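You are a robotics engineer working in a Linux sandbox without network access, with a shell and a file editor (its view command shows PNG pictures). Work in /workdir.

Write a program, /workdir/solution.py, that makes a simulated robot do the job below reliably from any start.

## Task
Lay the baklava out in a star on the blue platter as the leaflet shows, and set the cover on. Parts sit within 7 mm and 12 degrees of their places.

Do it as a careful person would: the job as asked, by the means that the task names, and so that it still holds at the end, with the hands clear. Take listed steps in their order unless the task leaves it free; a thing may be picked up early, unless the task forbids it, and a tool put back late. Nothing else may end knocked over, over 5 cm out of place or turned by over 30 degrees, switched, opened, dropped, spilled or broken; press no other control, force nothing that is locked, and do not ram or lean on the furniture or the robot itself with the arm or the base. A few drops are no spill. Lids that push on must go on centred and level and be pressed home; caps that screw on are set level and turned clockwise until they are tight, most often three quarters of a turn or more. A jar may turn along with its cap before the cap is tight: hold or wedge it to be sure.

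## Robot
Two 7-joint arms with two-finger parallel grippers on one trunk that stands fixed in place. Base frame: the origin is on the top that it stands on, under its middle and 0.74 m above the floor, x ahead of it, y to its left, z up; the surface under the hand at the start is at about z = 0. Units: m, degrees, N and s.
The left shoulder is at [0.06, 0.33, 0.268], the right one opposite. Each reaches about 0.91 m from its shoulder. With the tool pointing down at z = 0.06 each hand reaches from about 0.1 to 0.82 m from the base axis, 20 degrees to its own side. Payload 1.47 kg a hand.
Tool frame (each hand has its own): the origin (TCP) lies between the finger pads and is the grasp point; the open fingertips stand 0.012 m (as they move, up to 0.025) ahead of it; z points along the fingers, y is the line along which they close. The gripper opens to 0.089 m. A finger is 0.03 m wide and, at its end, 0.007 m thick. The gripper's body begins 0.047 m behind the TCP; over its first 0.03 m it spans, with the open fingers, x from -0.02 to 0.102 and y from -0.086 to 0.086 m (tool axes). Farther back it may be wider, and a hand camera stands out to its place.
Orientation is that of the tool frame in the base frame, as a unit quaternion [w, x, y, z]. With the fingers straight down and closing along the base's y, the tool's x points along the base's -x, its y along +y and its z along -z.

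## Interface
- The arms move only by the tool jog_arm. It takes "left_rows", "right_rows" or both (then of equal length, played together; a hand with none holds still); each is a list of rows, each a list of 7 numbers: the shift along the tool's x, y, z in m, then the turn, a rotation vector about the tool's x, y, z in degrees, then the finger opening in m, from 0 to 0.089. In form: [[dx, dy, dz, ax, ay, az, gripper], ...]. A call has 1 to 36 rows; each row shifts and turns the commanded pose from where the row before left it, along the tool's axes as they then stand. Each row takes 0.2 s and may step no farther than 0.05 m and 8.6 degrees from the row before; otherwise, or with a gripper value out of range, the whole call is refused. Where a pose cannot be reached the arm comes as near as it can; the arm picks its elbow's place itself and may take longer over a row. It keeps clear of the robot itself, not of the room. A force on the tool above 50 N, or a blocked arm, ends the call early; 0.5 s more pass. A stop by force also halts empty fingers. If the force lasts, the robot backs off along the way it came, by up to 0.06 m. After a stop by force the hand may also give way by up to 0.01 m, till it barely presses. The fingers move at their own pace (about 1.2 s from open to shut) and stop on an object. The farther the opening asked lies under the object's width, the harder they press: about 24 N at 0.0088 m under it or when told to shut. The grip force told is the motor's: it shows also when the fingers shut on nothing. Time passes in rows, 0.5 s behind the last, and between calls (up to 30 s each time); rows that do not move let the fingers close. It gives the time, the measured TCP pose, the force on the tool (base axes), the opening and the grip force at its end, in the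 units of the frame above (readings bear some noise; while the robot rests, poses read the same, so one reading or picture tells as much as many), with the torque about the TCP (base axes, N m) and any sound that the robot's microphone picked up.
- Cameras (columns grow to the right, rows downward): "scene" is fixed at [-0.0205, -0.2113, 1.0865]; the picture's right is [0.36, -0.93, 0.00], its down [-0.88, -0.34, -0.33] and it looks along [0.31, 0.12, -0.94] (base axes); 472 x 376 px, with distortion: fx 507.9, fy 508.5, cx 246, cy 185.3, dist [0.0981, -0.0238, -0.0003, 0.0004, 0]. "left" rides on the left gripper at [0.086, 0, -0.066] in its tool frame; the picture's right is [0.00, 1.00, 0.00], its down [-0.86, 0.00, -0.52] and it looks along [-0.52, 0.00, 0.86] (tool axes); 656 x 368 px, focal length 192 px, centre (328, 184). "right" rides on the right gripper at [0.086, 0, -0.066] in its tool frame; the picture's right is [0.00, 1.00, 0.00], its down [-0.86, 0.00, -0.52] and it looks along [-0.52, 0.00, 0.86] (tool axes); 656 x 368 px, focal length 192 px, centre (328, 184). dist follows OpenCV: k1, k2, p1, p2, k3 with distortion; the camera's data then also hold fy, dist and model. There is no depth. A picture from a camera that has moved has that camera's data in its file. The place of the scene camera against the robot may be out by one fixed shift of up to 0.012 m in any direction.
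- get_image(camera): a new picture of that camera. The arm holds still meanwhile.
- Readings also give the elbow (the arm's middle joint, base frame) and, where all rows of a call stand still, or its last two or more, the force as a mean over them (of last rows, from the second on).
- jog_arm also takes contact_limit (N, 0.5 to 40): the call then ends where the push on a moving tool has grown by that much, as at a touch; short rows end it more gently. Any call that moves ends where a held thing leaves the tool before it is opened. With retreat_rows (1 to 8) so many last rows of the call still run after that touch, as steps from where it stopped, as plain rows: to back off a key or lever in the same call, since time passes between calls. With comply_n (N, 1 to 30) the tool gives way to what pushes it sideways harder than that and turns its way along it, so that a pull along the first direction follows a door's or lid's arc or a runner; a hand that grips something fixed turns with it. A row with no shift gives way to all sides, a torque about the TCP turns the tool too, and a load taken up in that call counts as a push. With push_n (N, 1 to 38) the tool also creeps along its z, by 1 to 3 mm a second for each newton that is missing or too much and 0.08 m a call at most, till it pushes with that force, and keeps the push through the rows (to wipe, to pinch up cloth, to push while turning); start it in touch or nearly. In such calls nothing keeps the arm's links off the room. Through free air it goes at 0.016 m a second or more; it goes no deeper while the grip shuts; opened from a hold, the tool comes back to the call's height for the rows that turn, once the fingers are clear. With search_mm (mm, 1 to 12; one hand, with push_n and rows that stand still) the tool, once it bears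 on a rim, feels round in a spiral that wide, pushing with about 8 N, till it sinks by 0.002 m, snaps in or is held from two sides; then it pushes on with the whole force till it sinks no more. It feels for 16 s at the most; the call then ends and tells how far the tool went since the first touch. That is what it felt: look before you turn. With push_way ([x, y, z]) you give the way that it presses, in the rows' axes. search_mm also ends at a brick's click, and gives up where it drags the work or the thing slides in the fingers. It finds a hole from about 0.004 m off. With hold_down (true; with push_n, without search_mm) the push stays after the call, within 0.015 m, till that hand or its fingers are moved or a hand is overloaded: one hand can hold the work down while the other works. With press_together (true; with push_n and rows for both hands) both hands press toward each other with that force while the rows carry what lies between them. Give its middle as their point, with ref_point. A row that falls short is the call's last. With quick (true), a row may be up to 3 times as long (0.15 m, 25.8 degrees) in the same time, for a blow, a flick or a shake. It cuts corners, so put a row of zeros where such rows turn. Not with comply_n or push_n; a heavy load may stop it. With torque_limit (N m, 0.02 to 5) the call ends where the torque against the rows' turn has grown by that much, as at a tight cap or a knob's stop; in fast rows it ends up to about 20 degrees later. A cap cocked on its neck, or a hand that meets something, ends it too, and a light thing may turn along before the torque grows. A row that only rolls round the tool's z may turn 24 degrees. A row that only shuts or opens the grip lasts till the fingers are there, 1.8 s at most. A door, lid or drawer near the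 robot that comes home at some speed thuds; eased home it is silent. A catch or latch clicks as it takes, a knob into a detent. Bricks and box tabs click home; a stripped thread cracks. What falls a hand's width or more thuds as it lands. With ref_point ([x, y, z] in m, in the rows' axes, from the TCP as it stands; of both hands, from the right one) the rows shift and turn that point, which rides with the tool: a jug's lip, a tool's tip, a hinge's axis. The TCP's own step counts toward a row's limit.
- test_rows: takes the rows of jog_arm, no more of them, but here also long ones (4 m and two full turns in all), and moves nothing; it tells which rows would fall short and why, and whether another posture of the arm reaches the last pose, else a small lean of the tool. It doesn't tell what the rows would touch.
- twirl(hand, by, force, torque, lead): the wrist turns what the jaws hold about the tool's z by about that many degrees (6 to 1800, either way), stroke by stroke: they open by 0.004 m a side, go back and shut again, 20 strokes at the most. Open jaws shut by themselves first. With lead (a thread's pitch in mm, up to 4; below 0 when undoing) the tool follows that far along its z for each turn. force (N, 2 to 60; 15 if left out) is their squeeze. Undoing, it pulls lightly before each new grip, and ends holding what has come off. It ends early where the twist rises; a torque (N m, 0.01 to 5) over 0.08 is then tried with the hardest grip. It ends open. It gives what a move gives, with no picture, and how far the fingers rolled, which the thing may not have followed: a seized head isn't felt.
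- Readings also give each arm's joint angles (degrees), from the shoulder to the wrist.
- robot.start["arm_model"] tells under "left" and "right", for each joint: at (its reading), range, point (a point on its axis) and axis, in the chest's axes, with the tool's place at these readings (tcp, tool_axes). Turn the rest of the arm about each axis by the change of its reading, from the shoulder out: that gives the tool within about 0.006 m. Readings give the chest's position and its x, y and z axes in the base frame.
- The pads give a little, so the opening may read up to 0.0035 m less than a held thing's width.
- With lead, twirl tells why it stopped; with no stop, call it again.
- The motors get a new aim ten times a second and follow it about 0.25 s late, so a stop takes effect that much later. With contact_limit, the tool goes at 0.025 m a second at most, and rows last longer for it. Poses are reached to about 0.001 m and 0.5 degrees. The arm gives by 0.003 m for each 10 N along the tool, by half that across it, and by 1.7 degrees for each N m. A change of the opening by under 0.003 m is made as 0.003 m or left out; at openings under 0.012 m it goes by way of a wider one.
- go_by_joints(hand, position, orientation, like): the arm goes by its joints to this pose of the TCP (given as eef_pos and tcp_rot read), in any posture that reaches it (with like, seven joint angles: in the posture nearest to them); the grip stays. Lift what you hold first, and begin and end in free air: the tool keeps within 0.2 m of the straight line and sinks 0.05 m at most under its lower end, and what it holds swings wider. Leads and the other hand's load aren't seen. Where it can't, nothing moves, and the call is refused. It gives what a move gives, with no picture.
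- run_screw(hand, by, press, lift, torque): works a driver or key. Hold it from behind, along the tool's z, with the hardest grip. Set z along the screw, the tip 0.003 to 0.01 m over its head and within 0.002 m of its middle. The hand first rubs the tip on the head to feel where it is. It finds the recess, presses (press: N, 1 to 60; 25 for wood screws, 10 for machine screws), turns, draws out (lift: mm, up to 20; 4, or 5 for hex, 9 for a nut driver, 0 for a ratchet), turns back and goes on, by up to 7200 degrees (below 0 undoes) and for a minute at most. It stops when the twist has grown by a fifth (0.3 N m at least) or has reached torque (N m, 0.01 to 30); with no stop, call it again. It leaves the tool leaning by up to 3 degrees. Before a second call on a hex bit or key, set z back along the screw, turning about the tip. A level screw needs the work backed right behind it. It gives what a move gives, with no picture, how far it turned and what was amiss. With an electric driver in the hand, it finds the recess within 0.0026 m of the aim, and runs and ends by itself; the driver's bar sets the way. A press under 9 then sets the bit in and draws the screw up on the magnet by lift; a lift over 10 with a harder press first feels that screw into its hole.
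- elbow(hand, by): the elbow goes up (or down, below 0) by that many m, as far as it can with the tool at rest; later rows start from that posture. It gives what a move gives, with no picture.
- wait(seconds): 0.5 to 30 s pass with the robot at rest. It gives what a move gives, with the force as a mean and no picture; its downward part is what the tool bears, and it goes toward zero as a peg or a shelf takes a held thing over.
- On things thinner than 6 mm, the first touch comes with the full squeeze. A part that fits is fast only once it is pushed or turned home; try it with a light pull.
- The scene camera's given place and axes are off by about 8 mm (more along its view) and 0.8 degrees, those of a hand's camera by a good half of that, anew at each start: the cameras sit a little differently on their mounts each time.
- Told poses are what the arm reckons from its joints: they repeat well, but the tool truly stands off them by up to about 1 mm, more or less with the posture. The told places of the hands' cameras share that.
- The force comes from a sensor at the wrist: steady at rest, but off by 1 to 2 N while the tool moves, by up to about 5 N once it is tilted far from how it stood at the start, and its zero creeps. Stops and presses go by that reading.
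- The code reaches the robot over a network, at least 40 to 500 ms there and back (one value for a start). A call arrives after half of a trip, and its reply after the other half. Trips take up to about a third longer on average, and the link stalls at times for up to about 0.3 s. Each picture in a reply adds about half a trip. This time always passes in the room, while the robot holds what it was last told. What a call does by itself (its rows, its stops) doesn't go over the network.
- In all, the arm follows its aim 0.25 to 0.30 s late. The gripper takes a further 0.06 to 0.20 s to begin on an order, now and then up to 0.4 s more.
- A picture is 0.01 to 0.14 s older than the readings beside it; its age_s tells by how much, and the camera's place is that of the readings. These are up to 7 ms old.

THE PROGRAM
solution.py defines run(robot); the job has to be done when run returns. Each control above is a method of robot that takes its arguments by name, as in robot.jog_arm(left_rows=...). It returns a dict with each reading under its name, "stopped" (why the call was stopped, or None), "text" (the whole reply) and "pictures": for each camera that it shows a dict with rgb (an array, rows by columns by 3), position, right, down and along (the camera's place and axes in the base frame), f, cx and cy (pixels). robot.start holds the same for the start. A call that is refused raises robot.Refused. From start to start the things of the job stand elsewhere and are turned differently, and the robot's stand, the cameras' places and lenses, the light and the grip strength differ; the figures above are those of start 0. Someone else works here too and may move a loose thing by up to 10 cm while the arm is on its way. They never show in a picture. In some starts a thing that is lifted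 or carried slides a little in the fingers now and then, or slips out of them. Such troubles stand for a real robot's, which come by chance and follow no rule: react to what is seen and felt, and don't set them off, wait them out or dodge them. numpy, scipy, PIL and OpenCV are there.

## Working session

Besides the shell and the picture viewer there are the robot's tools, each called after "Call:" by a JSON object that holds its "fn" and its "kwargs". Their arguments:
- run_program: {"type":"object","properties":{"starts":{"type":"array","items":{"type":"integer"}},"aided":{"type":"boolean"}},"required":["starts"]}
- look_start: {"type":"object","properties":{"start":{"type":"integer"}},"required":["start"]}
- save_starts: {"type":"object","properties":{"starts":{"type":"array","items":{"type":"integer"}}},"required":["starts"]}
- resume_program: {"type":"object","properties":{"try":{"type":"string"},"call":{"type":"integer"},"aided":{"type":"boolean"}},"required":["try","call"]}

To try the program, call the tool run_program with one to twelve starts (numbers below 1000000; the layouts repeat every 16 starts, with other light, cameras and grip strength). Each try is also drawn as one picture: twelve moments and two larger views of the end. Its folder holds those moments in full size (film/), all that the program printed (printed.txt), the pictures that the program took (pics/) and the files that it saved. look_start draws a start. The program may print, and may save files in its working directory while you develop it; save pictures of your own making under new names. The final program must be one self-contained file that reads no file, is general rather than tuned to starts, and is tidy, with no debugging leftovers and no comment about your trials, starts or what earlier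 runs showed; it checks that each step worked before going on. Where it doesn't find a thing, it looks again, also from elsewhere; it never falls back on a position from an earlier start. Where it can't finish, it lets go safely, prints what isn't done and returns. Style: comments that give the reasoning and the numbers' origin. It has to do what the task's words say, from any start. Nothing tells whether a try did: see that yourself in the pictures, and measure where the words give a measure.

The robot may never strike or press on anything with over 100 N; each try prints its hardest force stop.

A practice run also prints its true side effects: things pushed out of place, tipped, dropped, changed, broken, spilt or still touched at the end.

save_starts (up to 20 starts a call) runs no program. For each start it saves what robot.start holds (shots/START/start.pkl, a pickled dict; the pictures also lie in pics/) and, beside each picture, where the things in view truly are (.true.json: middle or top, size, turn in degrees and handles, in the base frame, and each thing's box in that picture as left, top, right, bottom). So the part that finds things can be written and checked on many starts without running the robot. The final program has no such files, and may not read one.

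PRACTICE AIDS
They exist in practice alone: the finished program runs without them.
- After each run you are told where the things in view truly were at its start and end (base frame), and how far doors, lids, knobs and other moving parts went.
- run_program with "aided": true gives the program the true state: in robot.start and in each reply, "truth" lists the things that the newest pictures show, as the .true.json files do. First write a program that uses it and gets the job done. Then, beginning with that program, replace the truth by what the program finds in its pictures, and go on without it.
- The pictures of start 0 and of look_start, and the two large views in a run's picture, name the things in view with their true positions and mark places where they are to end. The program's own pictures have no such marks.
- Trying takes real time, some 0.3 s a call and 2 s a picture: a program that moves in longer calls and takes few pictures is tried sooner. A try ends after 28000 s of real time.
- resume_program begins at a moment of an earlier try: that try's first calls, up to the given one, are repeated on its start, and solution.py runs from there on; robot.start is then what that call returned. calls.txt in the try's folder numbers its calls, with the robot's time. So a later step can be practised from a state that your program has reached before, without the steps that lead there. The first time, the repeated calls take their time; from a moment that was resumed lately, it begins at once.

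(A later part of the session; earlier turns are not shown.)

View /workdir/tmp/a.png

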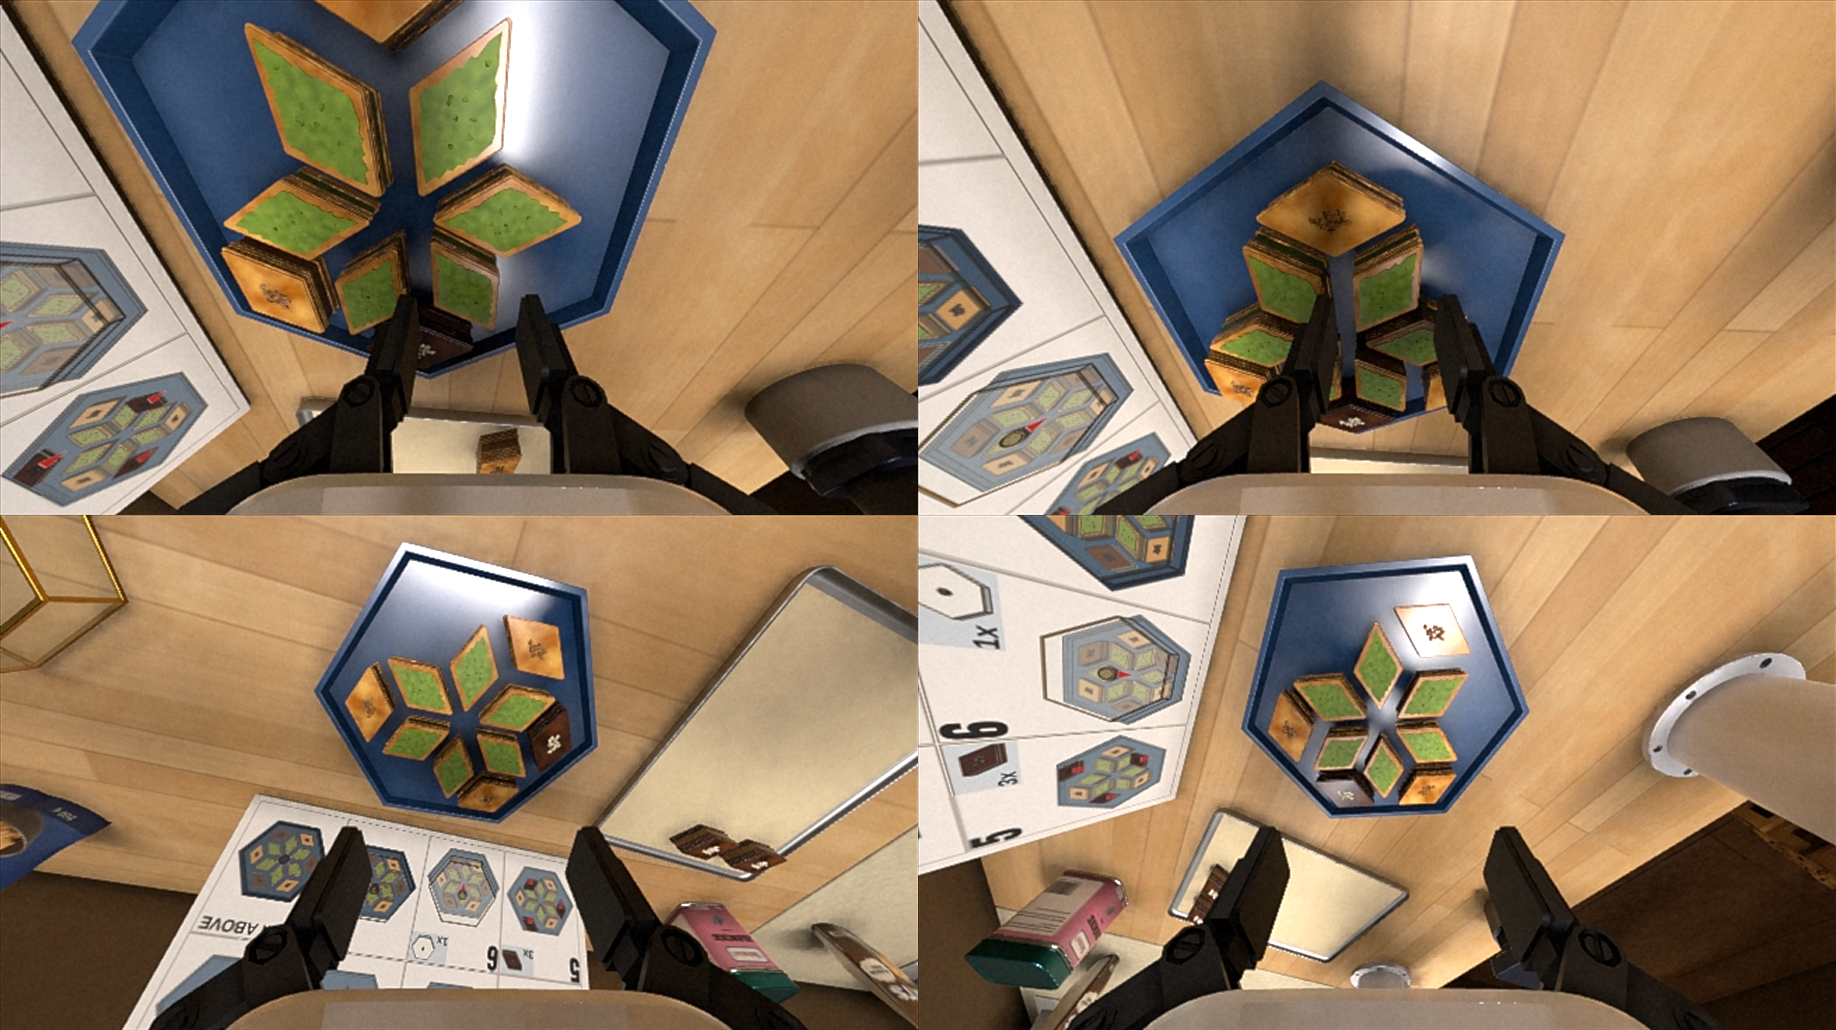

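```bash
cd /workdir/dev; wc -l src/*.py zlog.py; cat src/a_head.py src/b_vision.py
```

```text
  157 src/a_head.py
  343 src/b_vision.py
  117 src/c_arm.py
  273 src/d_plan.py
  367 src/e_job.py
   50 zlog.py
 1307 total
"""Lay twelve baklava out in a star on the platter, step by step as on the leaflet, and set the cover on.

Everything is found with the hand cameras, by fitting the things' known shapes to edges in the pictures. The
program keeps a plan of the table, picks each move from it and checks the plan in a close picture before every
grasp, before every release and after it. Whenever something is not as expected, it frees the hand, looks the
table over again and goes on from what it finds. Units are m, degrees and N.
"""
import itertools
from collections import namedtuple

import cv2
import numpy as np
from scipy.ndimage import gaussian_filter1d, maximum_filter, maximum_filter1d
from scipy.optimize import least_squares
from scipy.spatial import ConvexHull
from scipy.spatial.transform import Rotation as Rot

# ---------------------------------------------------------------------------------------------------- geometry

UP = np.array([0.0, 0.0, 1.0])


def unit(degrees):
    return np.stack([np.cos(np.radians(degrees)), np.sin(np.radians(degrees))], -1)


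def bearing(vector):
    return np.degrees(np.arctan2(vector[1], vector[0]))


def wrap(degrees, period=360):
    return (degrees + period / 2) % period - period / 2


def length(vectors):
    return np.linalg.norm(vectors, axis=-1)


def turned(order, angles):
    return Rot.from_euler(order, angles, degrees=True).as_matrix()


def raised(points, z):
    """Points of the plane, put at the height z."""
    return np.concatenate([points, np.zeros_like(points[..., :1]) + z], -1)


def along(starts, ends, count, margin):
    """count points on each line from start to end, and the line's direction at each."""
    share = np.linspace(margin, 1 - margin, count)[:, None]
    way = (ends - starts)[:, None]
    points = starts[:, None] + share * way
    return points.reshape(-1, starts.shape[1]), np.repeat(way[:, 0] / length(way), count, 0)


def around(corners, count, margin=0.1):
    """The same for the sides of a polygon."""
    return along(corners, np.roll(corners, -1, 0), count, margin)


def hexagon(apothem):
    return apothem / np.cos(np.pi / 6) * unit(60 * np.arange(6))


def rectangle(x, y):
    return np.array([[x, y], [-x, y], [-x, -y], [x, -y]]) / 2


def outside(points, polygon):
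    """Distance of each point from a convex, counter-clockwise polygon; below 0 inside it."""
    side = np.roll(polygon, -1, 0) - polygon
    rel = points[..., None, :2] - polygon
    share = np.clip((rel * side).sum(-1) / (side ** 2).sum(-1), 0, 1)
    distance = length(rel - share[..., None] * side).min(-1)
    within = (side[:, 0] * rel[..., 1] >= side[:, 1] * rel[..., 0]).all(-1)
    return np.where(within, -distance, distance)


class Thing:
    """A rigid thing's place: its own origin and axes in the base frame."""

    def __init__(self, origin, axes, kind=None):
        self.origin, self.axes, self.kind = np.array(origin, float), axes, kind

    @property
    def xy(self):
        return self.origin[:2]

    @property
    def yaw(self):
        return bearing(self.axes[:, 0])

    @property
    def tilt(self):
        return np.degrees(np.arccos(np.clip(self.axes[2, 2], -1, 1)))

    def world(self, points):
        return self.origin + points @ self.axes.T

    def local(self, points):
        return (points - self.origin) @ self.axes

    def flat(self, polygon):
        return self.world(raised(polygon, 0))[:, :2]

    def attach(self, part):
        """The place in the base frame of a part that is given in this thing's frame."""
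        return Thing(self.world(part.origin), self.axes @ part.axes, part.kind)

    def relative(self, other):
        """The other thing's place in this thing's frame."""
        return Thing(self.local(other.origin), self.axes.T @ other.axes, other.kind)

    def carried(self, grip):
        """The place of what this tool holds, given the tool's place in that thing's frame."""
        return self.attach(grip.relative(Thing([0, 0, 0], np.eye(3))))

    def moved(self, twist):
        """The thing shifted by twist[:3] and turned about its origin by the rotation vector twist[3:]."""
        turn = Rot.from_rotvec(twist[3:], degrees=True).as_matrix()
        return Thing(self.origin + twist[:3], turn @ self.axes, self.kind)

    def put(self, place):
        self.origin, self.axes = place.origin, place.axes


def standing(xy, z, yaw, kind=None):
    return Thing([*xy, z], turned('z', yaw), kind)


# ------------------------------------------------------------------------------- the things' shapes, as measured

# A piece is a 60 degree rhombus that narrows a little downward. Its origin is its middle, x its long diagonal.
KINDS = ('pistachio', 'walnut', 'chocolate')
WIDTH, HEIGHT = 0.0348, 0.025  # between opposite sides; from bottom to top
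COATING = 0.0007  # the chocolate ones are that much wider
FILLING = (-0.27, 0.27)  # the edges of the dark band on the sides, in half heights
RHOMBUS = WIDTH * np.array([[1, 0], [0, 3 ** -0.5], [-1, 0], [0, -3 ** -0.5]])
CORNERS = np.vstack([raised(RHOMBUS, HEIGHT / 2), raised(0.96 * RHOMBUS, -HEIGHT / 2)])
NORMALS = np.vstack([raised(unit(np.array([60, 120, 240, 300])), 0), UP, -UP])  # four sides, top, bottom
DEPTHS = (CORNERS @ NORMALS.T).max(0)
EDGES = np.array([edge for i, j in enumerate((1, 2, 3, 0))  # each as its two corners and its two faces
                  for edge in ((i, j, i, 4), (i + 4, j + 4, i, 5), (j, j + 4, i, j))])
TOPPLED = np.degrees(np.arctan2(WIDTH, HEIGHT))  # tilted farther than this, a piece falls on its side

# Dishes and the cover have their origin in the middle of their underside.
Dish = namedtuple('Dish', 'outline floor rim wall')  # floor and rim are heights, wall is the rim's width
PLATTER = Dish(hexagon(0.1185), 0.007, 0.018, 0.006)
TRAY = Dish(rectangle(0.27, 0.30), 0.004, 0.012, 0.012)
COVER, COVER_BARS = hexagon(0.1067), (0.002, 0.052)  # the middle lines of its two gold frames
KNOB_WIDTH, KNOB_TOP = 0.030, 0.083

# The leaflet's four steps, scaled from its view from above: kind, distance from the platter's middle, bearing of
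# the first of three places from the platter's right-hand corner, and the long diagonal's turn from that bearing.
LEAFLET = (('pistachio', 0.049, 30, 0), ('pistachio', 0.049, 90, 0),
           ('walnut', 0.084, 0, 90), ('chocolate', 0.084, 60, 90))
PIECES = 3 * len(LEAFLET)

# ------------------------------------------------------------------------------------------------------ seeing

# Steps in which a shape is moved to fit it. Each moves a piece's corners by about 1 mm, which is about a pixel.
ANY_WAY = np.diag([0.001, 0.001, 0.001, 2.5, 2.5, 2.5])
SLIDE, ROCK = ANY_WAY[[0, 1, 5]], ANY_WAY[[2, 3, 4]]
BROAD = np.array([1, 1, 1, 0.2, 0.2, 0.2])  # dishes and cover are five times as wide, so they turn by less
MOUNT_PLAY = np.array([0.005, 0.005, 0.005, 0.5, 0.5, 0.5])  # the stated error of a hand camera's place
THERE, PLAINLY = 0.42, 0.56  # a thing has 0.6 to 0.8 of its lines met where it is, and about 0.3 where it isn't
FAINT = 0.04  # a change of 4 % a pixel counts as half an edge; wood grain and noise stay under it


class View:
    """A hand camera's picture, with what is needed to compare it with a shape.

    mount is the correction to the camera's told place (shift and turn); tool and gap say where the fingers are.
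    """

    def __init__(self, picture, mount, tool, gap):
        self.told = Thing(picture['position'], Rot.from_matrix(np.column_stack(
            [picture['right'], picture['down'], picture['along']])).as_matrix())
        self.mount, self.tool, self.focal = mount, tool, picture['f']
        self.middle = np.array([picture['cx'], picture['cy']]) - 0.5
        self.rgb = cv2.GaussianBlur(np.float32(picture['rgb']), (0, 0), 0.8)
        self.edges = edge_field(self.rgb)
        # The gripper's body fills the lowest 36 rows; a box for the pad and one for the links cover each finger.
        self.free = np.zeros(self.rgb.shape[:2], np.float32)
        self.free[3:-36, 3:-3] = 1
        for side in (1, -1):
            for wide, tip in ((0.016, 0.026), (0.05, -0.022)):
                box = itertools.product((-0.017, 0.017), side * (gap / 2 + np.array([-0.001, wide])), (-0.06, tip))
                hull = cv2.convexHull(np.int32(self.project(tool.world(np.array(list(box))))))
                cv2.fillConvexPoly(self.free, hull, 0)

    @property
    def eye(self):
        return self.told.world(self.mount[:3])

    def project(self, points, mount=None):
        mount = self.mount if mount is None else mount
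        seen = (self.told.local(points) - mount[:3]) @ Rot.from_rotvec(mount[3:], degrees=True).as_matrix()
        return self.middle + self.focal * seen[..., :2] / np.maximum(seen[..., 2:], 0.005)

    def shows(self, points):
        return sample(self.free, self.project(points)[None])[0] > 0.99

    def overlooks(self, points):
        """Whether the points are seen within 54 degrees of straight down; flatter sights measure badly."""
        return length(self.eye - points) < 1.7 * (self.eye - points)[..., 2]

    def across(self, points, directions):
        """Where these points of lines show, and the picture's direction across each line."""
        pixels = self.project(points)
        way = self.project(points + 0.001 * directions) - pixels
        return pixels, way[:, ::-1] * [-1, 1] / (length(way)[:, None] + 1e-9)

    def edge_profile(self, pixels, normals, offsets):
        """How strong an edge with that normal is at each offset (px) along the normal."""
        field = sample(self.edges, pixels[:, None] + offsets[:, None] * normals[:, None])
        x, y = normals.T[..., None]
        return np.maximum(field[..., 0] * (x * x - y * y) + field[..., 1] * 2 * x * y, 0)

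    def gold_profile(self, pixels, normals, offsets):
        """Likewise, how much yellower than its surroundings a stripe of 3 to 8 px is: a bar of the cover."""
        _, green, blue = sample(self.rgb, pixels[:, None] + offsets[:, None] * normals[:, None]).transpose(2, 0, 1)
        gold = (green - blue) / (green + blue + 10)
        beside = gaussian_filter1d(gold, 3, axis=1)
        return np.maximum(beside - np.maximum(np.roll(beside, 12, 1), np.roll(beside, -12, 1)), 0)


def sample(image, pixels):
    return cv2.remap(image, np.float32(pixels), None, cv2.INTER_LINEAR)


def edge_field(rgb):
    """Edges of brightness and colour as vectors of twice their angle, so that dark-light equals light-dark.

    They are divided by the local brightness, which takes out shadows and the camera's exposure.
    """
    light = cv2.GaussianBlur(rgb.mean(2), (0, 0), 4)[..., None] + 15
    mixed = rgb @ np.float32([[0.33, 0.8, -0.6], [0.33, 0, 1.2], [0.33, -0.8, -0.6]])  # grey, red-blue, green
    gx, gy = (cv2.Sobel(mixed, -1, *way, scale=1 / 8) / light for way in ((1, 0), (0, 1)))
    strength = np.sqrt((gx ** 2 + gy ** 2).sum(2, keepdims=True)) + 1e-6
    return np.dstack([(gx ** 2 - gy ** 2).sum(2), (2 * gx * gy).sum(2)]) / strength


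def pivoted(motions, height):
    """The same motions, turning about a point that high above the thing's origin: its top, which shows best."""
    return np.hstack([motions[:, :3] + np.cross(height * UP, np.radians(motions[:, 3:])), motions[:, 3:]])


def fit(thing, views, lines, motions, search, trace=View.edge_profile):
    """Move a thing by a mix of the motions till its lines(thing, view) lie on edges in the views.

    All mixes of up to search steps are tried, then the best is refined. Gives the thing and the share of its lines
    that was met; fewer than 35 points in sight count as partly missed.
    """
    offsets = np.arange(-20, 20.1, 0.5)

    def measure():
        """The edges (0 to 1) across each point of the lines, and how far each motion shifts that point."""
        profiles, slopes = [np.zeros((0, len(offsets)))], [np.zeros((0, len(motions)))]
        for view in views:
            points, directions = lines(thing, view)
            if len(points):
                pixels, normals = view.across(points, directions)
                shifts = [view.project(thing.moved(motion).world(thing.local(points))) - pixels for motion in motions]
                profiles.append(trace(view, pixels, normals, offsets))
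                slopes.append((shifts * normals).sum(2).T)
        strength = np.vstack(profiles) ** 2
        return strength / (maximum_filter1d(strength, 7, axis=1) + FAINT ** 2), np.vstack(slopes)

    def met(steps):
        index = np.clip(np.rint(2 * (steps @ slope.T - offsets[0])).astype(int), 0, len(offsets) - 1)
        return profile[np.arange(len(profile)), index].sum(-1) / max(len(profile), 35)

    if search:
        profile, slope = measure()
        mixes = np.array(list(itertools.product(range(-search, search + 1), repeat=len(motions))))
        thing = thing.moved(mixes[met(mixes).argmax()] @ motions)
    profile, slope = measure()
    mix = np.zeros(len(motions))
    for width in np.geomspace(1.5, 0.7, 20):
        weight = profile * np.exp(-0.5 * ((offsets - (slope @ mix)[:, None]) / width) ** 2)
        mix = np.linalg.solve(slope.T * weight.sum(1) @ slope + np.eye(len(mix)), slope.T @ (weight @ offsets))
    return thing.moved(mix @ motions), met(mix)


def scan(views, z, polygon, yaws, cell, count, least=0.15):
    """Up to count places, likeliest first, where at least that share of the polygon shows at the height z.

    The pictures are laid on a map of that plane; only edges that truly lie in it coincide and add up.
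    """
    eyes = np.array([view.eye[:2] for view in views])
    xs, ys = (np.arange(low, high, cell) for low, high in zip(eyes.min(0) - 0.22, eyes.max(0) + 0.22))
    grid = raised(np.dstack(np.meshgrid(xs, ys)), z)
    field, seen = 0, 0
    for view in views:
        pixels = view.project(grid)
        valid = (sample(view.free, pixels) > 0.99) & view.overlooks(grid)
        edges = edge_field(cv2.GaussianBlur(sample(view.rgb, pixels), (0, 0), 0.6))
        field = field + edges * (valid / (length(edges) + FAINT))[..., None]
        seen = seen + valid
    field = np.float32(field / np.maximum(seen, 2)[..., None])
    half = int(length(polygon).max() / cell) + 2
    scores = []
    for yaw in yaws:
        points, ways = around(standing([0, 0], 0, yaw).flat(polygon), 60)
        kernel = np.zeros((2 * half + 1, 2 * half + 1, 2), np.float32)
        column, row = (np.rint(points / cell).astype(int) + half).T
        np.add.at(kernel, (row, column), -unit(2 * bearing(ways.T)) / len(points))
        scores.append(sum(cv2.filter2D(field[..., i], -1, kernel[..., i], borderType=cv2.BORDER_CONSTANT)
                          for i in (0, 1)))
    scores = np.array(scores)
    peaks = np.argwhere((scores == maximum_filter(scores, 7, mode='wrap')) & (scores > least))
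    peaks = sorted(map(tuple, peaks), key=lambda peak: -scores[peak])[:count]
    return [standing(grid[row, column, :2], z, yaws[k]) for k, row, column in peaks]


def hidden(view, points, pieces):
    """Which of the points lie behind one of the pieces (each sight line is cut by its six faces)."""
    behind = np.zeros(len(points), bool)
    for piece in pieces:
        near = piece.local(view.eye) @ NORMALS.T - DEPTHS - 0.001
        far = piece.local(points) @ NORMALS.T - DEPTHS - 0.001
        cut = near / (near - far + 1e-12)
        behind |= np.where(near > far, cut, 0).max(1) < np.where(near > far, 1, cut).min(1)
    return behind


def neighbours(piece, pieces):
    """The pieces near enough to hide it; one within 0.015 m is the piece itself."""
    return [other for other in pieces if 0.015 < length(other.origin - piece.origin) < 0.1]


def overlap(piece, other):
    points = other.local(piece.world(np.vstack([share * CORNERS for share in (0, 0.35, 0.7)])))
    return (points @ NORMALS.T < DEPTHS).all(1).any()


def outline(piece, view, others):
    """Points on the piece's visible edges, with their directions. The upright edges hardly show."""
    facing = piece.local(view.eye) @ NORMALS.T > DEPTHS
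    lying = piece.tilt > TOPPLED
    ends = CORNERS[EDGES[facing[EDGES[:, 2:]].any(1) & (lying | (EDGES[:, 3] > 3)), :2]]
    top = CORNERS[EDGES[::3, :2]]
    if lying:
        ends = np.vstack([ends, *(top[facing[:4]] * [0.96, 0.96, level] for level in FILLING)])
    elif piece.kind == 'pistachio':
        ends = np.vstack([ends, top * [0.78, 0.78, 1]])  # the green field's border
    points, directions = along(piece.world(ends[:, 0]), piece.world(ends[:, 1]), 10, 0.12)
    seen = view.shows(points) & ~hidden(view, points, others)
    return points[seen], directions[seen]


def fit_piece(piece, views, pieces, motions=SLIDE, search=4):
    others = neighbours(piece, pieces)
    return fit(piece, views, lambda thing, view: outline(thing, view, others), motions, search)


def garnish(piece, views, pieces, face=1):
    """The kind that the piece's top (or bottom: face -1) shows, and how plainly: about 1 for a clear sight.

    Pistachio has a field greener than its border, walnut a dark middle and chocolate a light one. Only ratios
    within the piece are used, so light and colour cast drop out; glare only weakens them, so the best views count.
    """
    rings = [around(share * RHOMBUS, 5)[0] for share in (0.13, 0.55, 0.89)]
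    points = piece.world(raised(np.vstack(rings), face * HEIGHT / 2))
    signs = []
    for view in views:
        sight = piece.local(view.eye)
        seen = view.shows(points) & ~hidden(view, points, neighbours(piece, pieces))
        if face * sight[2] > 0.45 * length(sight) and seen.mean() > 0.85:
            middle, field, border = np.log(sample(view.rgb, view.project(points).reshape(3, -1, 2)) + 5)
            greener = (np.median(field, 0) - np.median(border, 0)) @ [-1, 1, 0]
            lighter = middle[:, 1].mean() - np.median(field[:, 1])
            signs.append([greener / 0.35, -lighter / 0.4, lighter / 0.9])  # over each kind's usual contrast
    sign = np.percentile(signs, 75, axis=0) if signs else np.zeros(3)
    return KINDS[sign.argmax()], sign.max()


def settle(guess, views, floor, pieces):
    """Fit a guess at a piece; it is taken as tilted only where that fits clearly better than standing."""
    views = [view for view in views if view.overlooks(guess.origin)]
    if guess.tilt > TOPPLED:
        return fit_piece(Thing([*guess.xy, floor(guess.xy) + WIDTH / 2], guess.axes), views, pieces, search=6)
    low = guess.origin[2] < PLATTER.floor + HEIGHT / 2 + 0.002
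    piece = standing(guess.xy, floor(guess.xy) + HEIGHT / 2 if low else guess.origin[2], guess.yaw)
    piece.kind = garnish(piece, views, pieces)[0]
    level, level_score = piece, score = fit_piece(piece, views, pieces)
    if score < 0.3:
        return piece, 0
    rock = pivoted(ROCK, HEIGHT / 2)
    for motions, search in ((rock, 5), (SLIDE, 2), (rock, 5), (ANY_WAY, 0)):
        piece, score = fit_piece(piece, views, pieces, motions, search)
    if low and (score < level_score + 0.06 or piece.tilt < 6 and abs(piece.origin - level.origin)[2] < 0.004):
        piece, score = level, level_score
    piece.kind, sign = garnish(piece, views, pieces)
    possible = piece.world(CORNERS)[:, 2].min() > -0.003 and sign > 0.4
    return piece, score * possible


def find_pieces(views, floor):
    """The pieces in the views: standing, propped on a rim or a neighbour, stacked, or lying on a side."""
    yaws = np.arange(0, 180, 6)
    dish = (PLATTER.floor + TRAY.floor) / 2
    guesses = [top.moved([0, 0, -HEIGHT / 2, 0, 0, 0])
               for bottom, count in ((dish, 24), (0, 12), (dish + HEIGHT / 2, 12), (dish + HEIGHT, 4))
               for top in scan(views, bottom + HEIGHT, RHOMBUS, yaws, 0.002, count)]
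    for side in scan(views, dish + WIDTH, rectangle(0.038, HEIGHT), yaws, 0.002, 30):
        # A lying piece's middle is a quarter of a side (0.01 m) off that of its upper side, one way or the other.
        guesses += [Thing([*side.xy + 0.01 * unit(yaw), dish + WIDTH / 2], turned('ZXZ', [yaw, 90, -30]))
                    for yaw in (side.yaw, side.yaw + 180)]
    found = []
    # A true piece has about 0.7 of its edges met, a chance likeness under 0.5. The plain ones are taken first, as
    # they explain what is hidden of the others.
    for enough in (0.62, 0.55):
        for guess in guesses:
            if len(found) < PIECES and all(length(guess.origin - other.origin) > 0.02 for other in found):
                piece, score = settle(guess, views, floor, found)
                if score > enough and not any(overlap(piece, other) for other in found):
                    found.append(piece)
    return found


def rim_marks(platter, view, pieces, reach):
    """Where blue ends within reach (px) of the platter's outline: its points, their pixels and normals."""
    own, ways = around(raised(PLATTER.outline, PLATTER.rim), 20, 0.06)
    points = platter.world(own)
    pixels, normals = view.across(points, ways @ platter.axes.T)
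    offsets = np.arange(-reach, reach + 0.1, 0.25)
    colour = sample(view.rgb, pixels[:, None] + offsets[:, None] * normals[:, None])
    rise = 4 * gaussian_filter1d(colour[..., 0] - colour[..., 2], 3, axis=1, order=1)
    best = offsets[rise.argmax(1)]
    seen = view.shows(points) & ~hidden(view, points, pieces)
    good = seen & (rise.max(1) > 0.1 * colour[..., 0].max(1)) & (abs(best) < reach - 1)
    return own[good], (pixels + best[:, None] * normals)[good], normals[good], seen.sum()


def fit_platter(platter, views, pieces=(), calibrate=False):
    """The platter fitted to its blue rim, or None if under half of the rim is there.

    Seen from three sides, the rim also tells how the camera truly sits on the hand: calibrate corrects the mount.
    """
    mount, before = views[0].mount, views[0].mount.copy()

    def misses(x):
        moved, trial = platter.moved(x[:3] @ SLIDE), x[3:] * MOUNT_PLAY if calibrate else None
        return np.concatenate([((view.project(moved.world(own), trial) - pixels) * normals).sum(1)
                               for view, (own, pixels, normals, _) in zip(views, marks)])

    for reach in (14, 5):
        marks = [rim_marks(platter, view, pieces, reach) for view in views]
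        best = least_squares(lambda x: np.r_[misses(x), 0.05 * x[:3], 0.5 * x[3:]],
                             np.r_[0, 0, 0, mount / MOUNT_PLAY if calibrate else []], loss='soft_l1', f_scale=0.3).x
        share = (abs(misses(best)) < 1.5).sum() / max(sum(mark[3] for mark in marks), 50)
        platter = platter.moved(best[:3] @ SLIDE)
        if calibrate:
            mount[:] = best[3:] * MOUNT_PLAY
    if share > 0.5:
        return platter
    mount[:] = before
    return None


def find_platter(views):
    for guess in scan(views, PLATTER.rim, PLATTER.outline, np.arange(0, 60, 4), 0.004, 2):
        platter = fit_platter(standing(guess.xy, 0, guess.yaw), views, calibrate=True)
        if platter:
            return platter
    return None


def ring_lines(polygon, heights):
    """The lines, for fit, of a thing that shows as this polygon at these heights."""
    own, ways = np.hstack([around(raised(polygon, z), 12) for z in heights])

    def lines(thing, view):
        seen = view.shows(thing.world(own))
        return thing.world(own[seen]), ways[seen] @ thing.axes.T
    return lines


def find_tray(views):
    for guess in scan(views, TRAY.rim, TRAY.outline, np.arange(0, 180, 4), 0.004, 1, least=0.48):
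        return fit(standing(guess.xy, 0, guess.yaw), views, ring_lines(TRAY.outline, [TRAY.rim]), SLIDE * BROAD, 6)[0]
    return None


def fit_cover(cover, views, strides=(1,)):
    """The cover fitted to its gold frames; each stride is a round of searching with steps that many times as long."""
    lines = ring_lines(COVER, COVER_BARS)
    for stride, motions in itertools.product(strides, (SLIDE * BROAD, pivoted(ROCK * BROAD, COVER_BARS[1]))):
        cover, _ = fit(cover, views, lines, stride * motions, 5, View.gold_profile)
    return fit(cover, views, lines, ANY_WAY * BROAD, 0, View.gold_profile)


def find_cover(views):
    """The cover, be it on the table, on the platter or propped on the rim or on pieces."""
    fits = [fit_cover(standing(guess.xy, z, guess.yaw), views, (3, 2, 1)) for z in (0.003, 0.02)
            for guess in scan(views, z + COVER_BARS[1], COVER, np.arange(0, 60, 4), 0.003, 2)]
    cover, score = max(fits, key=lambda one: one[1], default=(None, 0))
    return cover if score > THERE else None
```

```bash
cd /workdir/dev; cat src/c_arm.py src/d_plan.py
```

```text
# ------------------------------------------------------------------------------------------------------ an arm

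SIDE = {'left': 1, 'right': -1}
SHOULDER = {'left': np.array([0.06, 0.33, 0.268]), 'right': np.array([0.06, -0.33, 0.268])}  # each on a column
MAST = np.array([0.03, 0.0])  # the scene camera's, between the columns
DOWN = np.diag([-1.0, 1.0, -1.0])
OPEN = 0.089
TIP = 0.0245  # how far the fingertips stand ahead of the TCP when they are as far apart as a piece is wide
WRIST = np.array([0, 0, -0.247])  # where the wrist's axes meet, in the tool's frame (from the arm model)


def pose_of(xy, z, yaw, lean=0.0):
    """A pose is x, y, z and the yaw, lean and roll from straight down; the yaw counts on as the wrist winds."""
    return np.array([*xy, z, yaw, lean, 0], float)


def tool_at(pose):
    return Thing(pose[:3], turned('ZYX', pose[3:]) @ DOWN)


def shifted(pose, shift):
    return pose + np.r_[shift, 0, 0, 0]


def at_height(pose, z):
    return shifted(pose, (z - pose[2]) * UP)


class Arm:
    """Moves one hand to absolute poses. It keeps track of the commanded pose, from which rows count."""

    def __init__(self, robot, hand):
        self.robot, self.hand, self.reply = robot, hand, robot.start
        self.side, self.shoulder = SIDE[hand], SHOULDER[hand]
        self.gap, self.mount = OPEN, np.zeros(6)
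        self.take_measured_pose()

    def read(self, name):
        return self.reply[f'{self.hand}_{name}']

    @property
    def tool(self):
        w, x, y, z = self.read('tcp_rot')
        return Thing(self.read('eef_pos'), Rot.from_quat([x, y, z, w]).as_matrix())

    @property
    def holding(self):
        """The fingers are never told to shut fully, so any grip force over the noise (0.2 N) is a held thing's."""
        return self.read('grip_force') > 0.6

    def easy_yaw(self, xy):
        """The yaw at which the last joint is in the middle of its range, with the wrist over xy."""
        return bearing(xy - self.shoulder[:2]) + self.side * 180

    def pose_for(self, tool, joint=0):
        """The tool's place as a pose, wound so that the last joint is nearest to that angle."""
        yaw, lean, roll = Rot.from_matrix(tool.axes @ DOWN).as_euler('ZYX', degrees=True)
        wound = self.easy_yaw(tool.world(WRIST)[:2]) + self.side * joint
        return np.r_[tool.origin, wound + wrap(yaw - wound), lean, roll]

    def take_measured_pose(self):
        self.pose = self.pose_for(self.tool, self.read('joint angles')[6])

    def rows(self, poses, step, turn):
        rows, last = [], tool_at(self.pose)
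        for start, goal in zip([self.pose, *poses], poses):
            count = int(np.ceil(max(1, length((goal - start)[:3]) / step, length((goal - start)[3:]) / turn)))
            for tool in map(tool_at, np.linspace(start, goal, count + 1)[1:]):
                twist = Rot.from_matrix(last.axes.T @ tool.axes).as_rotvec(degrees=True)
                rows.append(np.r_[last.local(tool.origin), twist, self.gap].tolist())
                last = tool
        return rows

    def move(self, *poses, step=0.035, turn=6.0, gap=None, **limits):
        """Go through the poses by step and turn a row; tells whether the hand got there without a stop."""
        self.gap = self.gap if gap is None else gap
        rows = self.rows(poses, step, turn)
        for first in range(0, len(rows), 36):
            self.reply = self.robot.jog_arm(**{f'{self.hand}_rows': rows[first:first + 36]}, **limits)
            if self.reply['stopped']:
                break
        if self.reply['stopped'] or length(self.tool.origin - poses[-1][:3]) > 0.004:
            self.take_measured_pose()
            return False
        self.pose = poses[-1]
        return True

    def grip(self, gap):
        self.move(self.pose, self.pose, gap=gap)

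    def in_the_clear(self, xy):
        """The nearest place where the hand can swing its camera all round, clear of columns, mast and leaflet."""
        xy = np.array([np.clip(xy[0], 0.21, 0.41), xy[1]])
        for hand, shoulder in SHOULDER.items():
            away = xy - shoulder[:2]
            xy = xy + away * max(0, (0.25 if hand == self.hand else 0.21) / length(away) - 1)
        return xy

    def route(self, start, goal):
        def cleared(pose):
            return np.r_[self.in_the_clear(pose[:2]), pose[2:]]

        if length(start[:2] - goal[:2]) < 0.02 and abs(start[3] - goal[3]) < 20:
            return [goal]
        poses = [start, *map(cleared, np.linspace(cleared(start), cleared(goal), 5)), goal]
        return [after for before, after in zip(poses, poses[1:]) if not np.allclose(before, after)]

    def reaches(self, poses):
        try:
            return 'every row is in reach' in self.robot.test_rows(**{f'{self.hand}_rows': self.rows(poses, 1, 60)})
        except self.robot.Refused:
            return False

    def look(self):
        picture = self.robot.get_image(camera=self.hand)['pictures'][self.hand]
        return View(picture, self.mount, self.tool, self.read('finger_gap'))

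# ---------------------------------------------------------------------------------------- the plan of the table

class Upset(Exception):
    """Something is not as planned: free the hand, look the table over and go on."""


class Stuck(Exception):
    """There is no way to go on."""


def footprint(piece):
    corners = piece.world(CORNERS)[:, :2]
    return corners[ConvexHull(corners).vertices]


def top_of(piece):
    return piece.world(CORNERS)[:, 2].max()


def sits_at(piece, place, shift=0.0045, turn=7):
    """Of the task's 7 mm and 12 degrees, the rest is left for the error of measuring."""
    return (piece.kind == place.kind and length(piece.origin - place.origin) < shift
            and abs(wrap(piece.yaw - place.yaw, 180)) < turn and piece.tilt < turn)


# A finger's end as (along it, outward from its pad, back from its tip): the plate and a thicker boss behind it.
FINGER = np.array([(x, y, 0) for x in np.linspace(-0.015, 0.015, 9) for y in (0.003, 0.007)]
                  + [(x, 0.0125, 0.0085) for x in np.linspace(-0.0085, 0.0085, 5)])


class Table:
    """Where the things were last seen, and the twelve places of the star."""

    def __init__(self):
        self.platter = self.tray = None
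        self.pieces, self.places = [], []

    def dishes(self):
        return [(dish.flat(shape.outline), shape)
                for dish, shape in ((self.tray, TRAY), (self.platter, PLATTER)) if dish]

    def floor(self, xy):
        return max([0] + [shape.floor for polygon, shape in self.dishes() if outside(xy, polygon) < 0])

    def height(self, points, without):
        """How high things reach at each point, leaving out one piece."""
        z = np.zeros(points.shape[:-1])
        for polygon, shape in self.dishes():
            distance = outside(points, polygon)
            z = np.select([distance < -shape.wall, distance < 0], [shape.floor, shape.rim], z)
        for piece in self.pieces:
            if piece is not without and length(points[..., :2] - piece.xy).min() < 0.04:
                z = np.maximum(z, top_of(piece) * (outside(points, footprint(piece)) < 0))
        return z

    def headroom(self):
        """The least height for what travels; a held piece may slide down by 0.02 m and still touch nothing."""
        return max([PLATTER.floor + HEIGHT, *map(top_of, self.pieces)]) + 0.025

    def on_platter(self, piece):
        return outside(footprint(piece), self.platter.flat(PLATTER.outline)).min() < 0

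    def odd(self, piece):
        """Whether the piece does anything else than stand flat on a floor."""
        return piece.tilt > 5 or piece.origin[2] > self.floor(piece.xy) + HEIGHT / 2 + 0.005

    def set_platter(self, platter):
        """Its six sides are alike: count from the corner to the right at first, and later from the same corner."""
        old = self.platter
        yaw = old.yaw if old else -90
        self.platter = standing(platter.xy, 0, yaw + wrap(platter.yaw - yaw, 60))
        if old:
            for thing in self.places + [piece for piece in self.pieces if length(piece.xy - old.xy) < 0.11]:
                thing.put(self.platter.attach(old.relative(thing)))
        else:
            self.places = [
                self.platter.attach(standing(radius * unit(angle), PLATTER.floor + HEIGHT / 2, angle + turn, kind))
                for kind, radius, first, turn in LEAFLET for angle in range(first, 360, 120)]

    def add_survey(self, views):
        """Enter the pieces found under a survey. Gives the places of doubtful ones, which need a look from above."""
        middle = views[0].tool.xy
        found = find_pieces(views, self.floor)
        # Height and tilt come from comparing all three pictures, and they share only the middle of the survey.
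        sure = [piece for piece in found if length(piece.xy - middle) < (0.08 if self.odd(piece) else 0.21)]
        self.pieces = sure + [piece for piece in self.pieces if length(piece.xy - middle) > 0.08
                              and not any(overlap(piece, other) for other in sure)]
        return [piece.xy for piece in found if self.odd(piece) and piece not in sure]

    def follow(self, view, target=None, held=()):
        """Correct the plan near the hand from one picture; the target piece has to be in it."""
        if length(view.tool.xy - self.platter.xy) < 0.13:
            platter = fit_platter(self.platter, [view], [*self.pieces, *held])
            if not platter or length(platter.xy - self.platter.xy) > 0.008:
                raise Upset('the platter is not where it was')
            self.set_platter(platter)
        for piece in self.pieces:
            others = neighbours(piece, [*self.pieces, *held])
            near = length(piece.xy - view.tool.xy) < 0.085 and not self.odd(piece)
            if piece is target or near and len(outline(piece, view, others)[0]) >= 40:
                seen, score = fit_piece(piece, [view], others, search=6 if piece is target else 4)
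                # One moved along a side still meets half of its lines; a neighbour may just be in the hand's shadow.
                if score > (THERE if self.odd(piece) else PLAINLY):
                    piece.put(seen)
                elif piece is target or score < 0.33:
                    raise Upset(f'a {piece.kind or "lying"} piece is not where it was')

    def follow_star(self, views):
        """Likewise through the cover, whose bars hide the platter's rim: the star is fitted as one thing."""
        def lines(platter, view):
            pieces = [platter.attach(self.platter.relative(piece)) for piece in self.pieces]
            return np.hstack([outline(piece, view, neighbours(piece, pieces)) for piece in pieces])

        platter, score = fit(self.platter, views, lines, SLIDE * BROAD, 5)
        if score < THERE:
            raise Upset('the star is not where it was')
        self.set_platter(platter)

    def star_intact(self, views):
        """Whether, seen through the glass, each piece is still within the task's measure of its place."""
        self.follow_star(views)
        fits = [fit_piece(piece, views, self.pieces) for piece in self.pieces]
        return all(any(score > 0.33 and sits_at(piece, place, 0.006, 10) for piece, score in fits)
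                   for place in self.places)

    def open_places(self):
        return [place for place in self.places if not any(sits_at(piece, place) for piece in self.pieces)]

    def spare_places(self, piece):
        """The roomiest places to put the piece aside: on the tray, or anywhere on a dish if it has to be tipped."""
        lying = piece.tilt > TOPPLED
        grid = np.array(list(itertools.product(np.linspace(-1, 1, 9), repeat=2)))
        spots = self.tray.flat(grid * ([0.06, 0.075] if lying else [0.085, 0.1]))
        if lying:
            spots = np.vstack([spots, self.platter.flat(0.035 * grid)])
        room = np.min([outside(spots, footprint(other)) for other in self.pieces if other is not piece]
                      + [length(spots - SHOULDER['left'][:2]) - 0.16], 0)  # the hand needs 0.16 m to the column
        places = []
        for _ in range(3):
            xy = spots[room.argmax()]
            room[length(spots - xy) < 0.04] = -1
            place = Thing([*xy, self.floor(xy) + (WIDTH if lying else HEIGHT) / 2], piece.axes if lying else np.eye(3))
            places += [place.moved([0, 0, 0, 0, 0, turn]) for turn in (0, 60, 120)]
        return places

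    def finger_room(self, grip, place, without):
        """How far each finger (+y, -y) could stand off a piece at that place before it meets something."""
        offs = np.arange(-0.003, 0.0145, 0.001)
        ends = (FINGER + [0, grip.width / 2, -TIP]) + offs[:, None, None] * [0, 1, 0]
        points = place.attach(grip.tool).world(np.array([ends * [1, 1, -1], ends * [1, -1, -1]]))
        free = (points[..., 2] > self.height(points, without)).all(2)
        return offs[0] + 0.001 * (np.cumprod(free, 1).sum(1) - 1)

    def options(self):
        """Sets of moves (piece, places that it may go to), the most wanted set first."""
        vacant = self.open_places()
        due = [place for place in vacant if self.places.index(place) // 3 == self.places.index(vacant[0]) // 3]
        loose = [piece for piece in self.pieces if not any(sits_at(piece, place) for place in self.places)]
        strays = [piece for piece in loose if self.on_platter(piece)]
        wanted = [piece for piece in loose if piece.kind == due[0].kind or self.odd(piece)]
        # Strays go first, before the star closes round them. A piece that can't go straight to its place is put
        # aside, to be gripped afresh; where it can't be gripped at all, its neighbours make way.
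        for group in (strays, wanted):
            yield [(piece, due) for piece in group if piece.kind == due[0].kind]
            yield [(piece, self.spare_places(piece)) for piece in group]
            yield [(other, self.spare_places(other)) for other in self.pieces if other not in group
                   and any(outside(around(footprint(piece), 5)[0], footprint(other)).min() < 0.013 for piece in group)]


# ----------------------------------------------------------------------------------------------- choosing a move

# tool is the tool's place in the piece's frame; sink is how far the fingertips go down past the piece's top.
Grip = namedtuple('Grip', 'tool width sink cost')
Move = namedtuple('Move', 'cost arm piece grip place half_turn')

# The hand's outermost points in the tool's frame: camera, finger links and body.
HAND = np.array([(x, side * y, z) for side in (1, -1) for x, y, z in (
    (0.102, 0.015, -0.055), (0.102, 0, -0.085), (0.02, 0.068, -0.06), (-0.02, 0.068, -0.06),
    (-0.057, 0.02, -0.1), (-0.035, 0.05, -0.08), (0.035, 0.05, -0.08))])
IMPOSSIBLE = 10


def tightness(margin, ample):
    """A cost that grows from 0 at an ample margin to 1 at none, and rules the move out below that."""
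    return IMPOSSIBLE if margin < 0 else max(0, 1 - margin / ample) ** 2


def strain(arm, tool):
    """How near the tool's place is to the arm's limits and to the tall things."""
    wrist, hand = tool.world(WRIST), tool.world(HAND)
    stretch = length(wrist - arm.shoulder)
    wound = abs(wrap(tool.yaw + 180 - arm.easy_yaw(wrist[:2])))
    posts = min(length(hand[:, :2] - post[:2]).min() for post in (MAST, *SHOULDER.values()))
    # The leaflet's stand is behind the dishes, from 0.465 m out, and leans back by 0.53 m a metre of height.
    back = (0.465 + 0.53 * hand[:, 2] - hand[:, 0]).min()
    return (tightness(stretch - 0.195, 0.04) + tightness(0.715 - stretch, 0.04)  # elbow folded, elbow straight
            + tightness(160 - wound, 30) + tightness(posts - 0.075, 0.015)
            + min(tightness(back, 0.03), 1 + 100 * abs(back)) + tightness(hand[:, 2].min() - 0.038, 0.03))


def grips(piece):
    """The ways to take the piece by two opposite faces. A deep grip in the middle holds best; a shallow one or one
    off the middle fits narrower gaps, and a lean in the pads' plane gives reach."""
    if piece.tilt > TOPPLED:
        up, faces, top, width = piece.axes[2], NORMALS[4:], WIDTH / 2, HEIGHT
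    else:
        up, faces, top, width = UP, NORMALS[:4], HEIGHT / 2, WIDTH + COATING * (piece.kind == 'chocolate')
    for lean in (0, 10, -10, 20, -20, 30):
        leaning, corner = turned('y', -lean), 0.015 * abs(np.sin(np.radians(lean)))
        for face, sink, off in itertools.product(faces, (0.02, 0.008 + corner / 2), (0, 0.006, -0.006)):
            side = np.cross(up, face)
            axes = np.column_stack([side, face, -up]) @ leaning
            tool = Thing(up * (top - sink + corner) + off * side - TIP * axes[:, 2], axes)
            yield Grip(tool, width, sink, abs(lean) / 60 + 0.8 * (sink < 0.02) + 0.3 * (off != 0))


def goal_of(move):
    """A piece fits its place either way round."""
    return move.place.moved([0, 0, 0, 0, 0, 180 * move.half_turn])


class Planner:
    """Finds the easiest move that has room for the fingers and is in an arm's reach."""

    def __init__(self, table):
        self.table, self.failed = table, []

    def effort(self, arm, tool):
        """A place of the tool at which something went wrong counts as harder, so that another way gets its turn."""
        again = sum(arm is other and length(tool.origin - bad.origin) < 0.01 and abs(tool.axes - bad.axes).max() < 0.15
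                    for other, bad in self.failed)
        return strain(arm, tool) + 0.7 * again

    def cramp_at_pick(self, piece, grip):
        return tightness(self.table.finger_room(grip, piece, piece).min() - 0.0045, 0.006)

    def cramp_at_place(self, piece, grip, goal):
        """The piece goes down where there is most room and then sideways, so only the sum of both sides counts."""
        room = self.table.finger_room(grip, goal, piece)
        return tightness(room.sum() - 0.0055, 0.004) + tightness(room.min() + 0.0025, 0.002)

    def clear(self, place, piece, z):
        """Whether nothing but the piece itself reaches above z within the footprint of the place."""
        rim = around(footprint(place), 9, 0)[0] - place.xy
        return self.table.height(place.xy + np.vstack([rim * 0.95, rim * 0.5]), piece).max() < z

    def best(self, arms, options, held=None):
        """The best of the options, or None. The first arm is preferred; held is the grip on a piece already held."""
        moves = []
        for piece, places in options:
            if not held and not self.clear(piece, piece, top_of(piece) + 0.004):
                continue
            ends = [Move(0, None, piece, None, place, half_turn) for place in places for half_turn in (0, 1)
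                    if self.clear(place, piece, self.table.floor(place.xy) + 0.001)]
            goals = [goal_of(end) for end in ends]
            for arm, grip in itertools.product(arms, [held] if held else grips(piece)):
                start = piece.attach(grip.tool)
                cost = 0 if held else grip.cost + self.effort(arm, start) + 2 * (arm is not arms[0])
                for end, goal in zip(ends, goals if cost < IMPOSSIBLE else []):
                    tool = goal.attach(grip.tool)
                    way = length(tool.xy - start.xy) / 5 + abs(wrap(tool.yaw - start.yaw)) / 1000
                    moves.append(end._replace(cost=cost + way + self.effort(arm, tool), arm=arm, grip=grip))
        best, least = None, IMPOSSIBLE
        for move in sorted(moves, key=lambda one: one.cost):  # room is slow to work out, so only as far as needed
            if move.cost >= least:
                break
            cost = move.cost + (0 if held else self.cramp_at_pick(move.piece, move.grip))
            if cost < least:
                cost += self.cramp_at_place(move.piece, move.grip, goal_of(move))
            if cost < least:
                best, least = move, cost
        return best
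```

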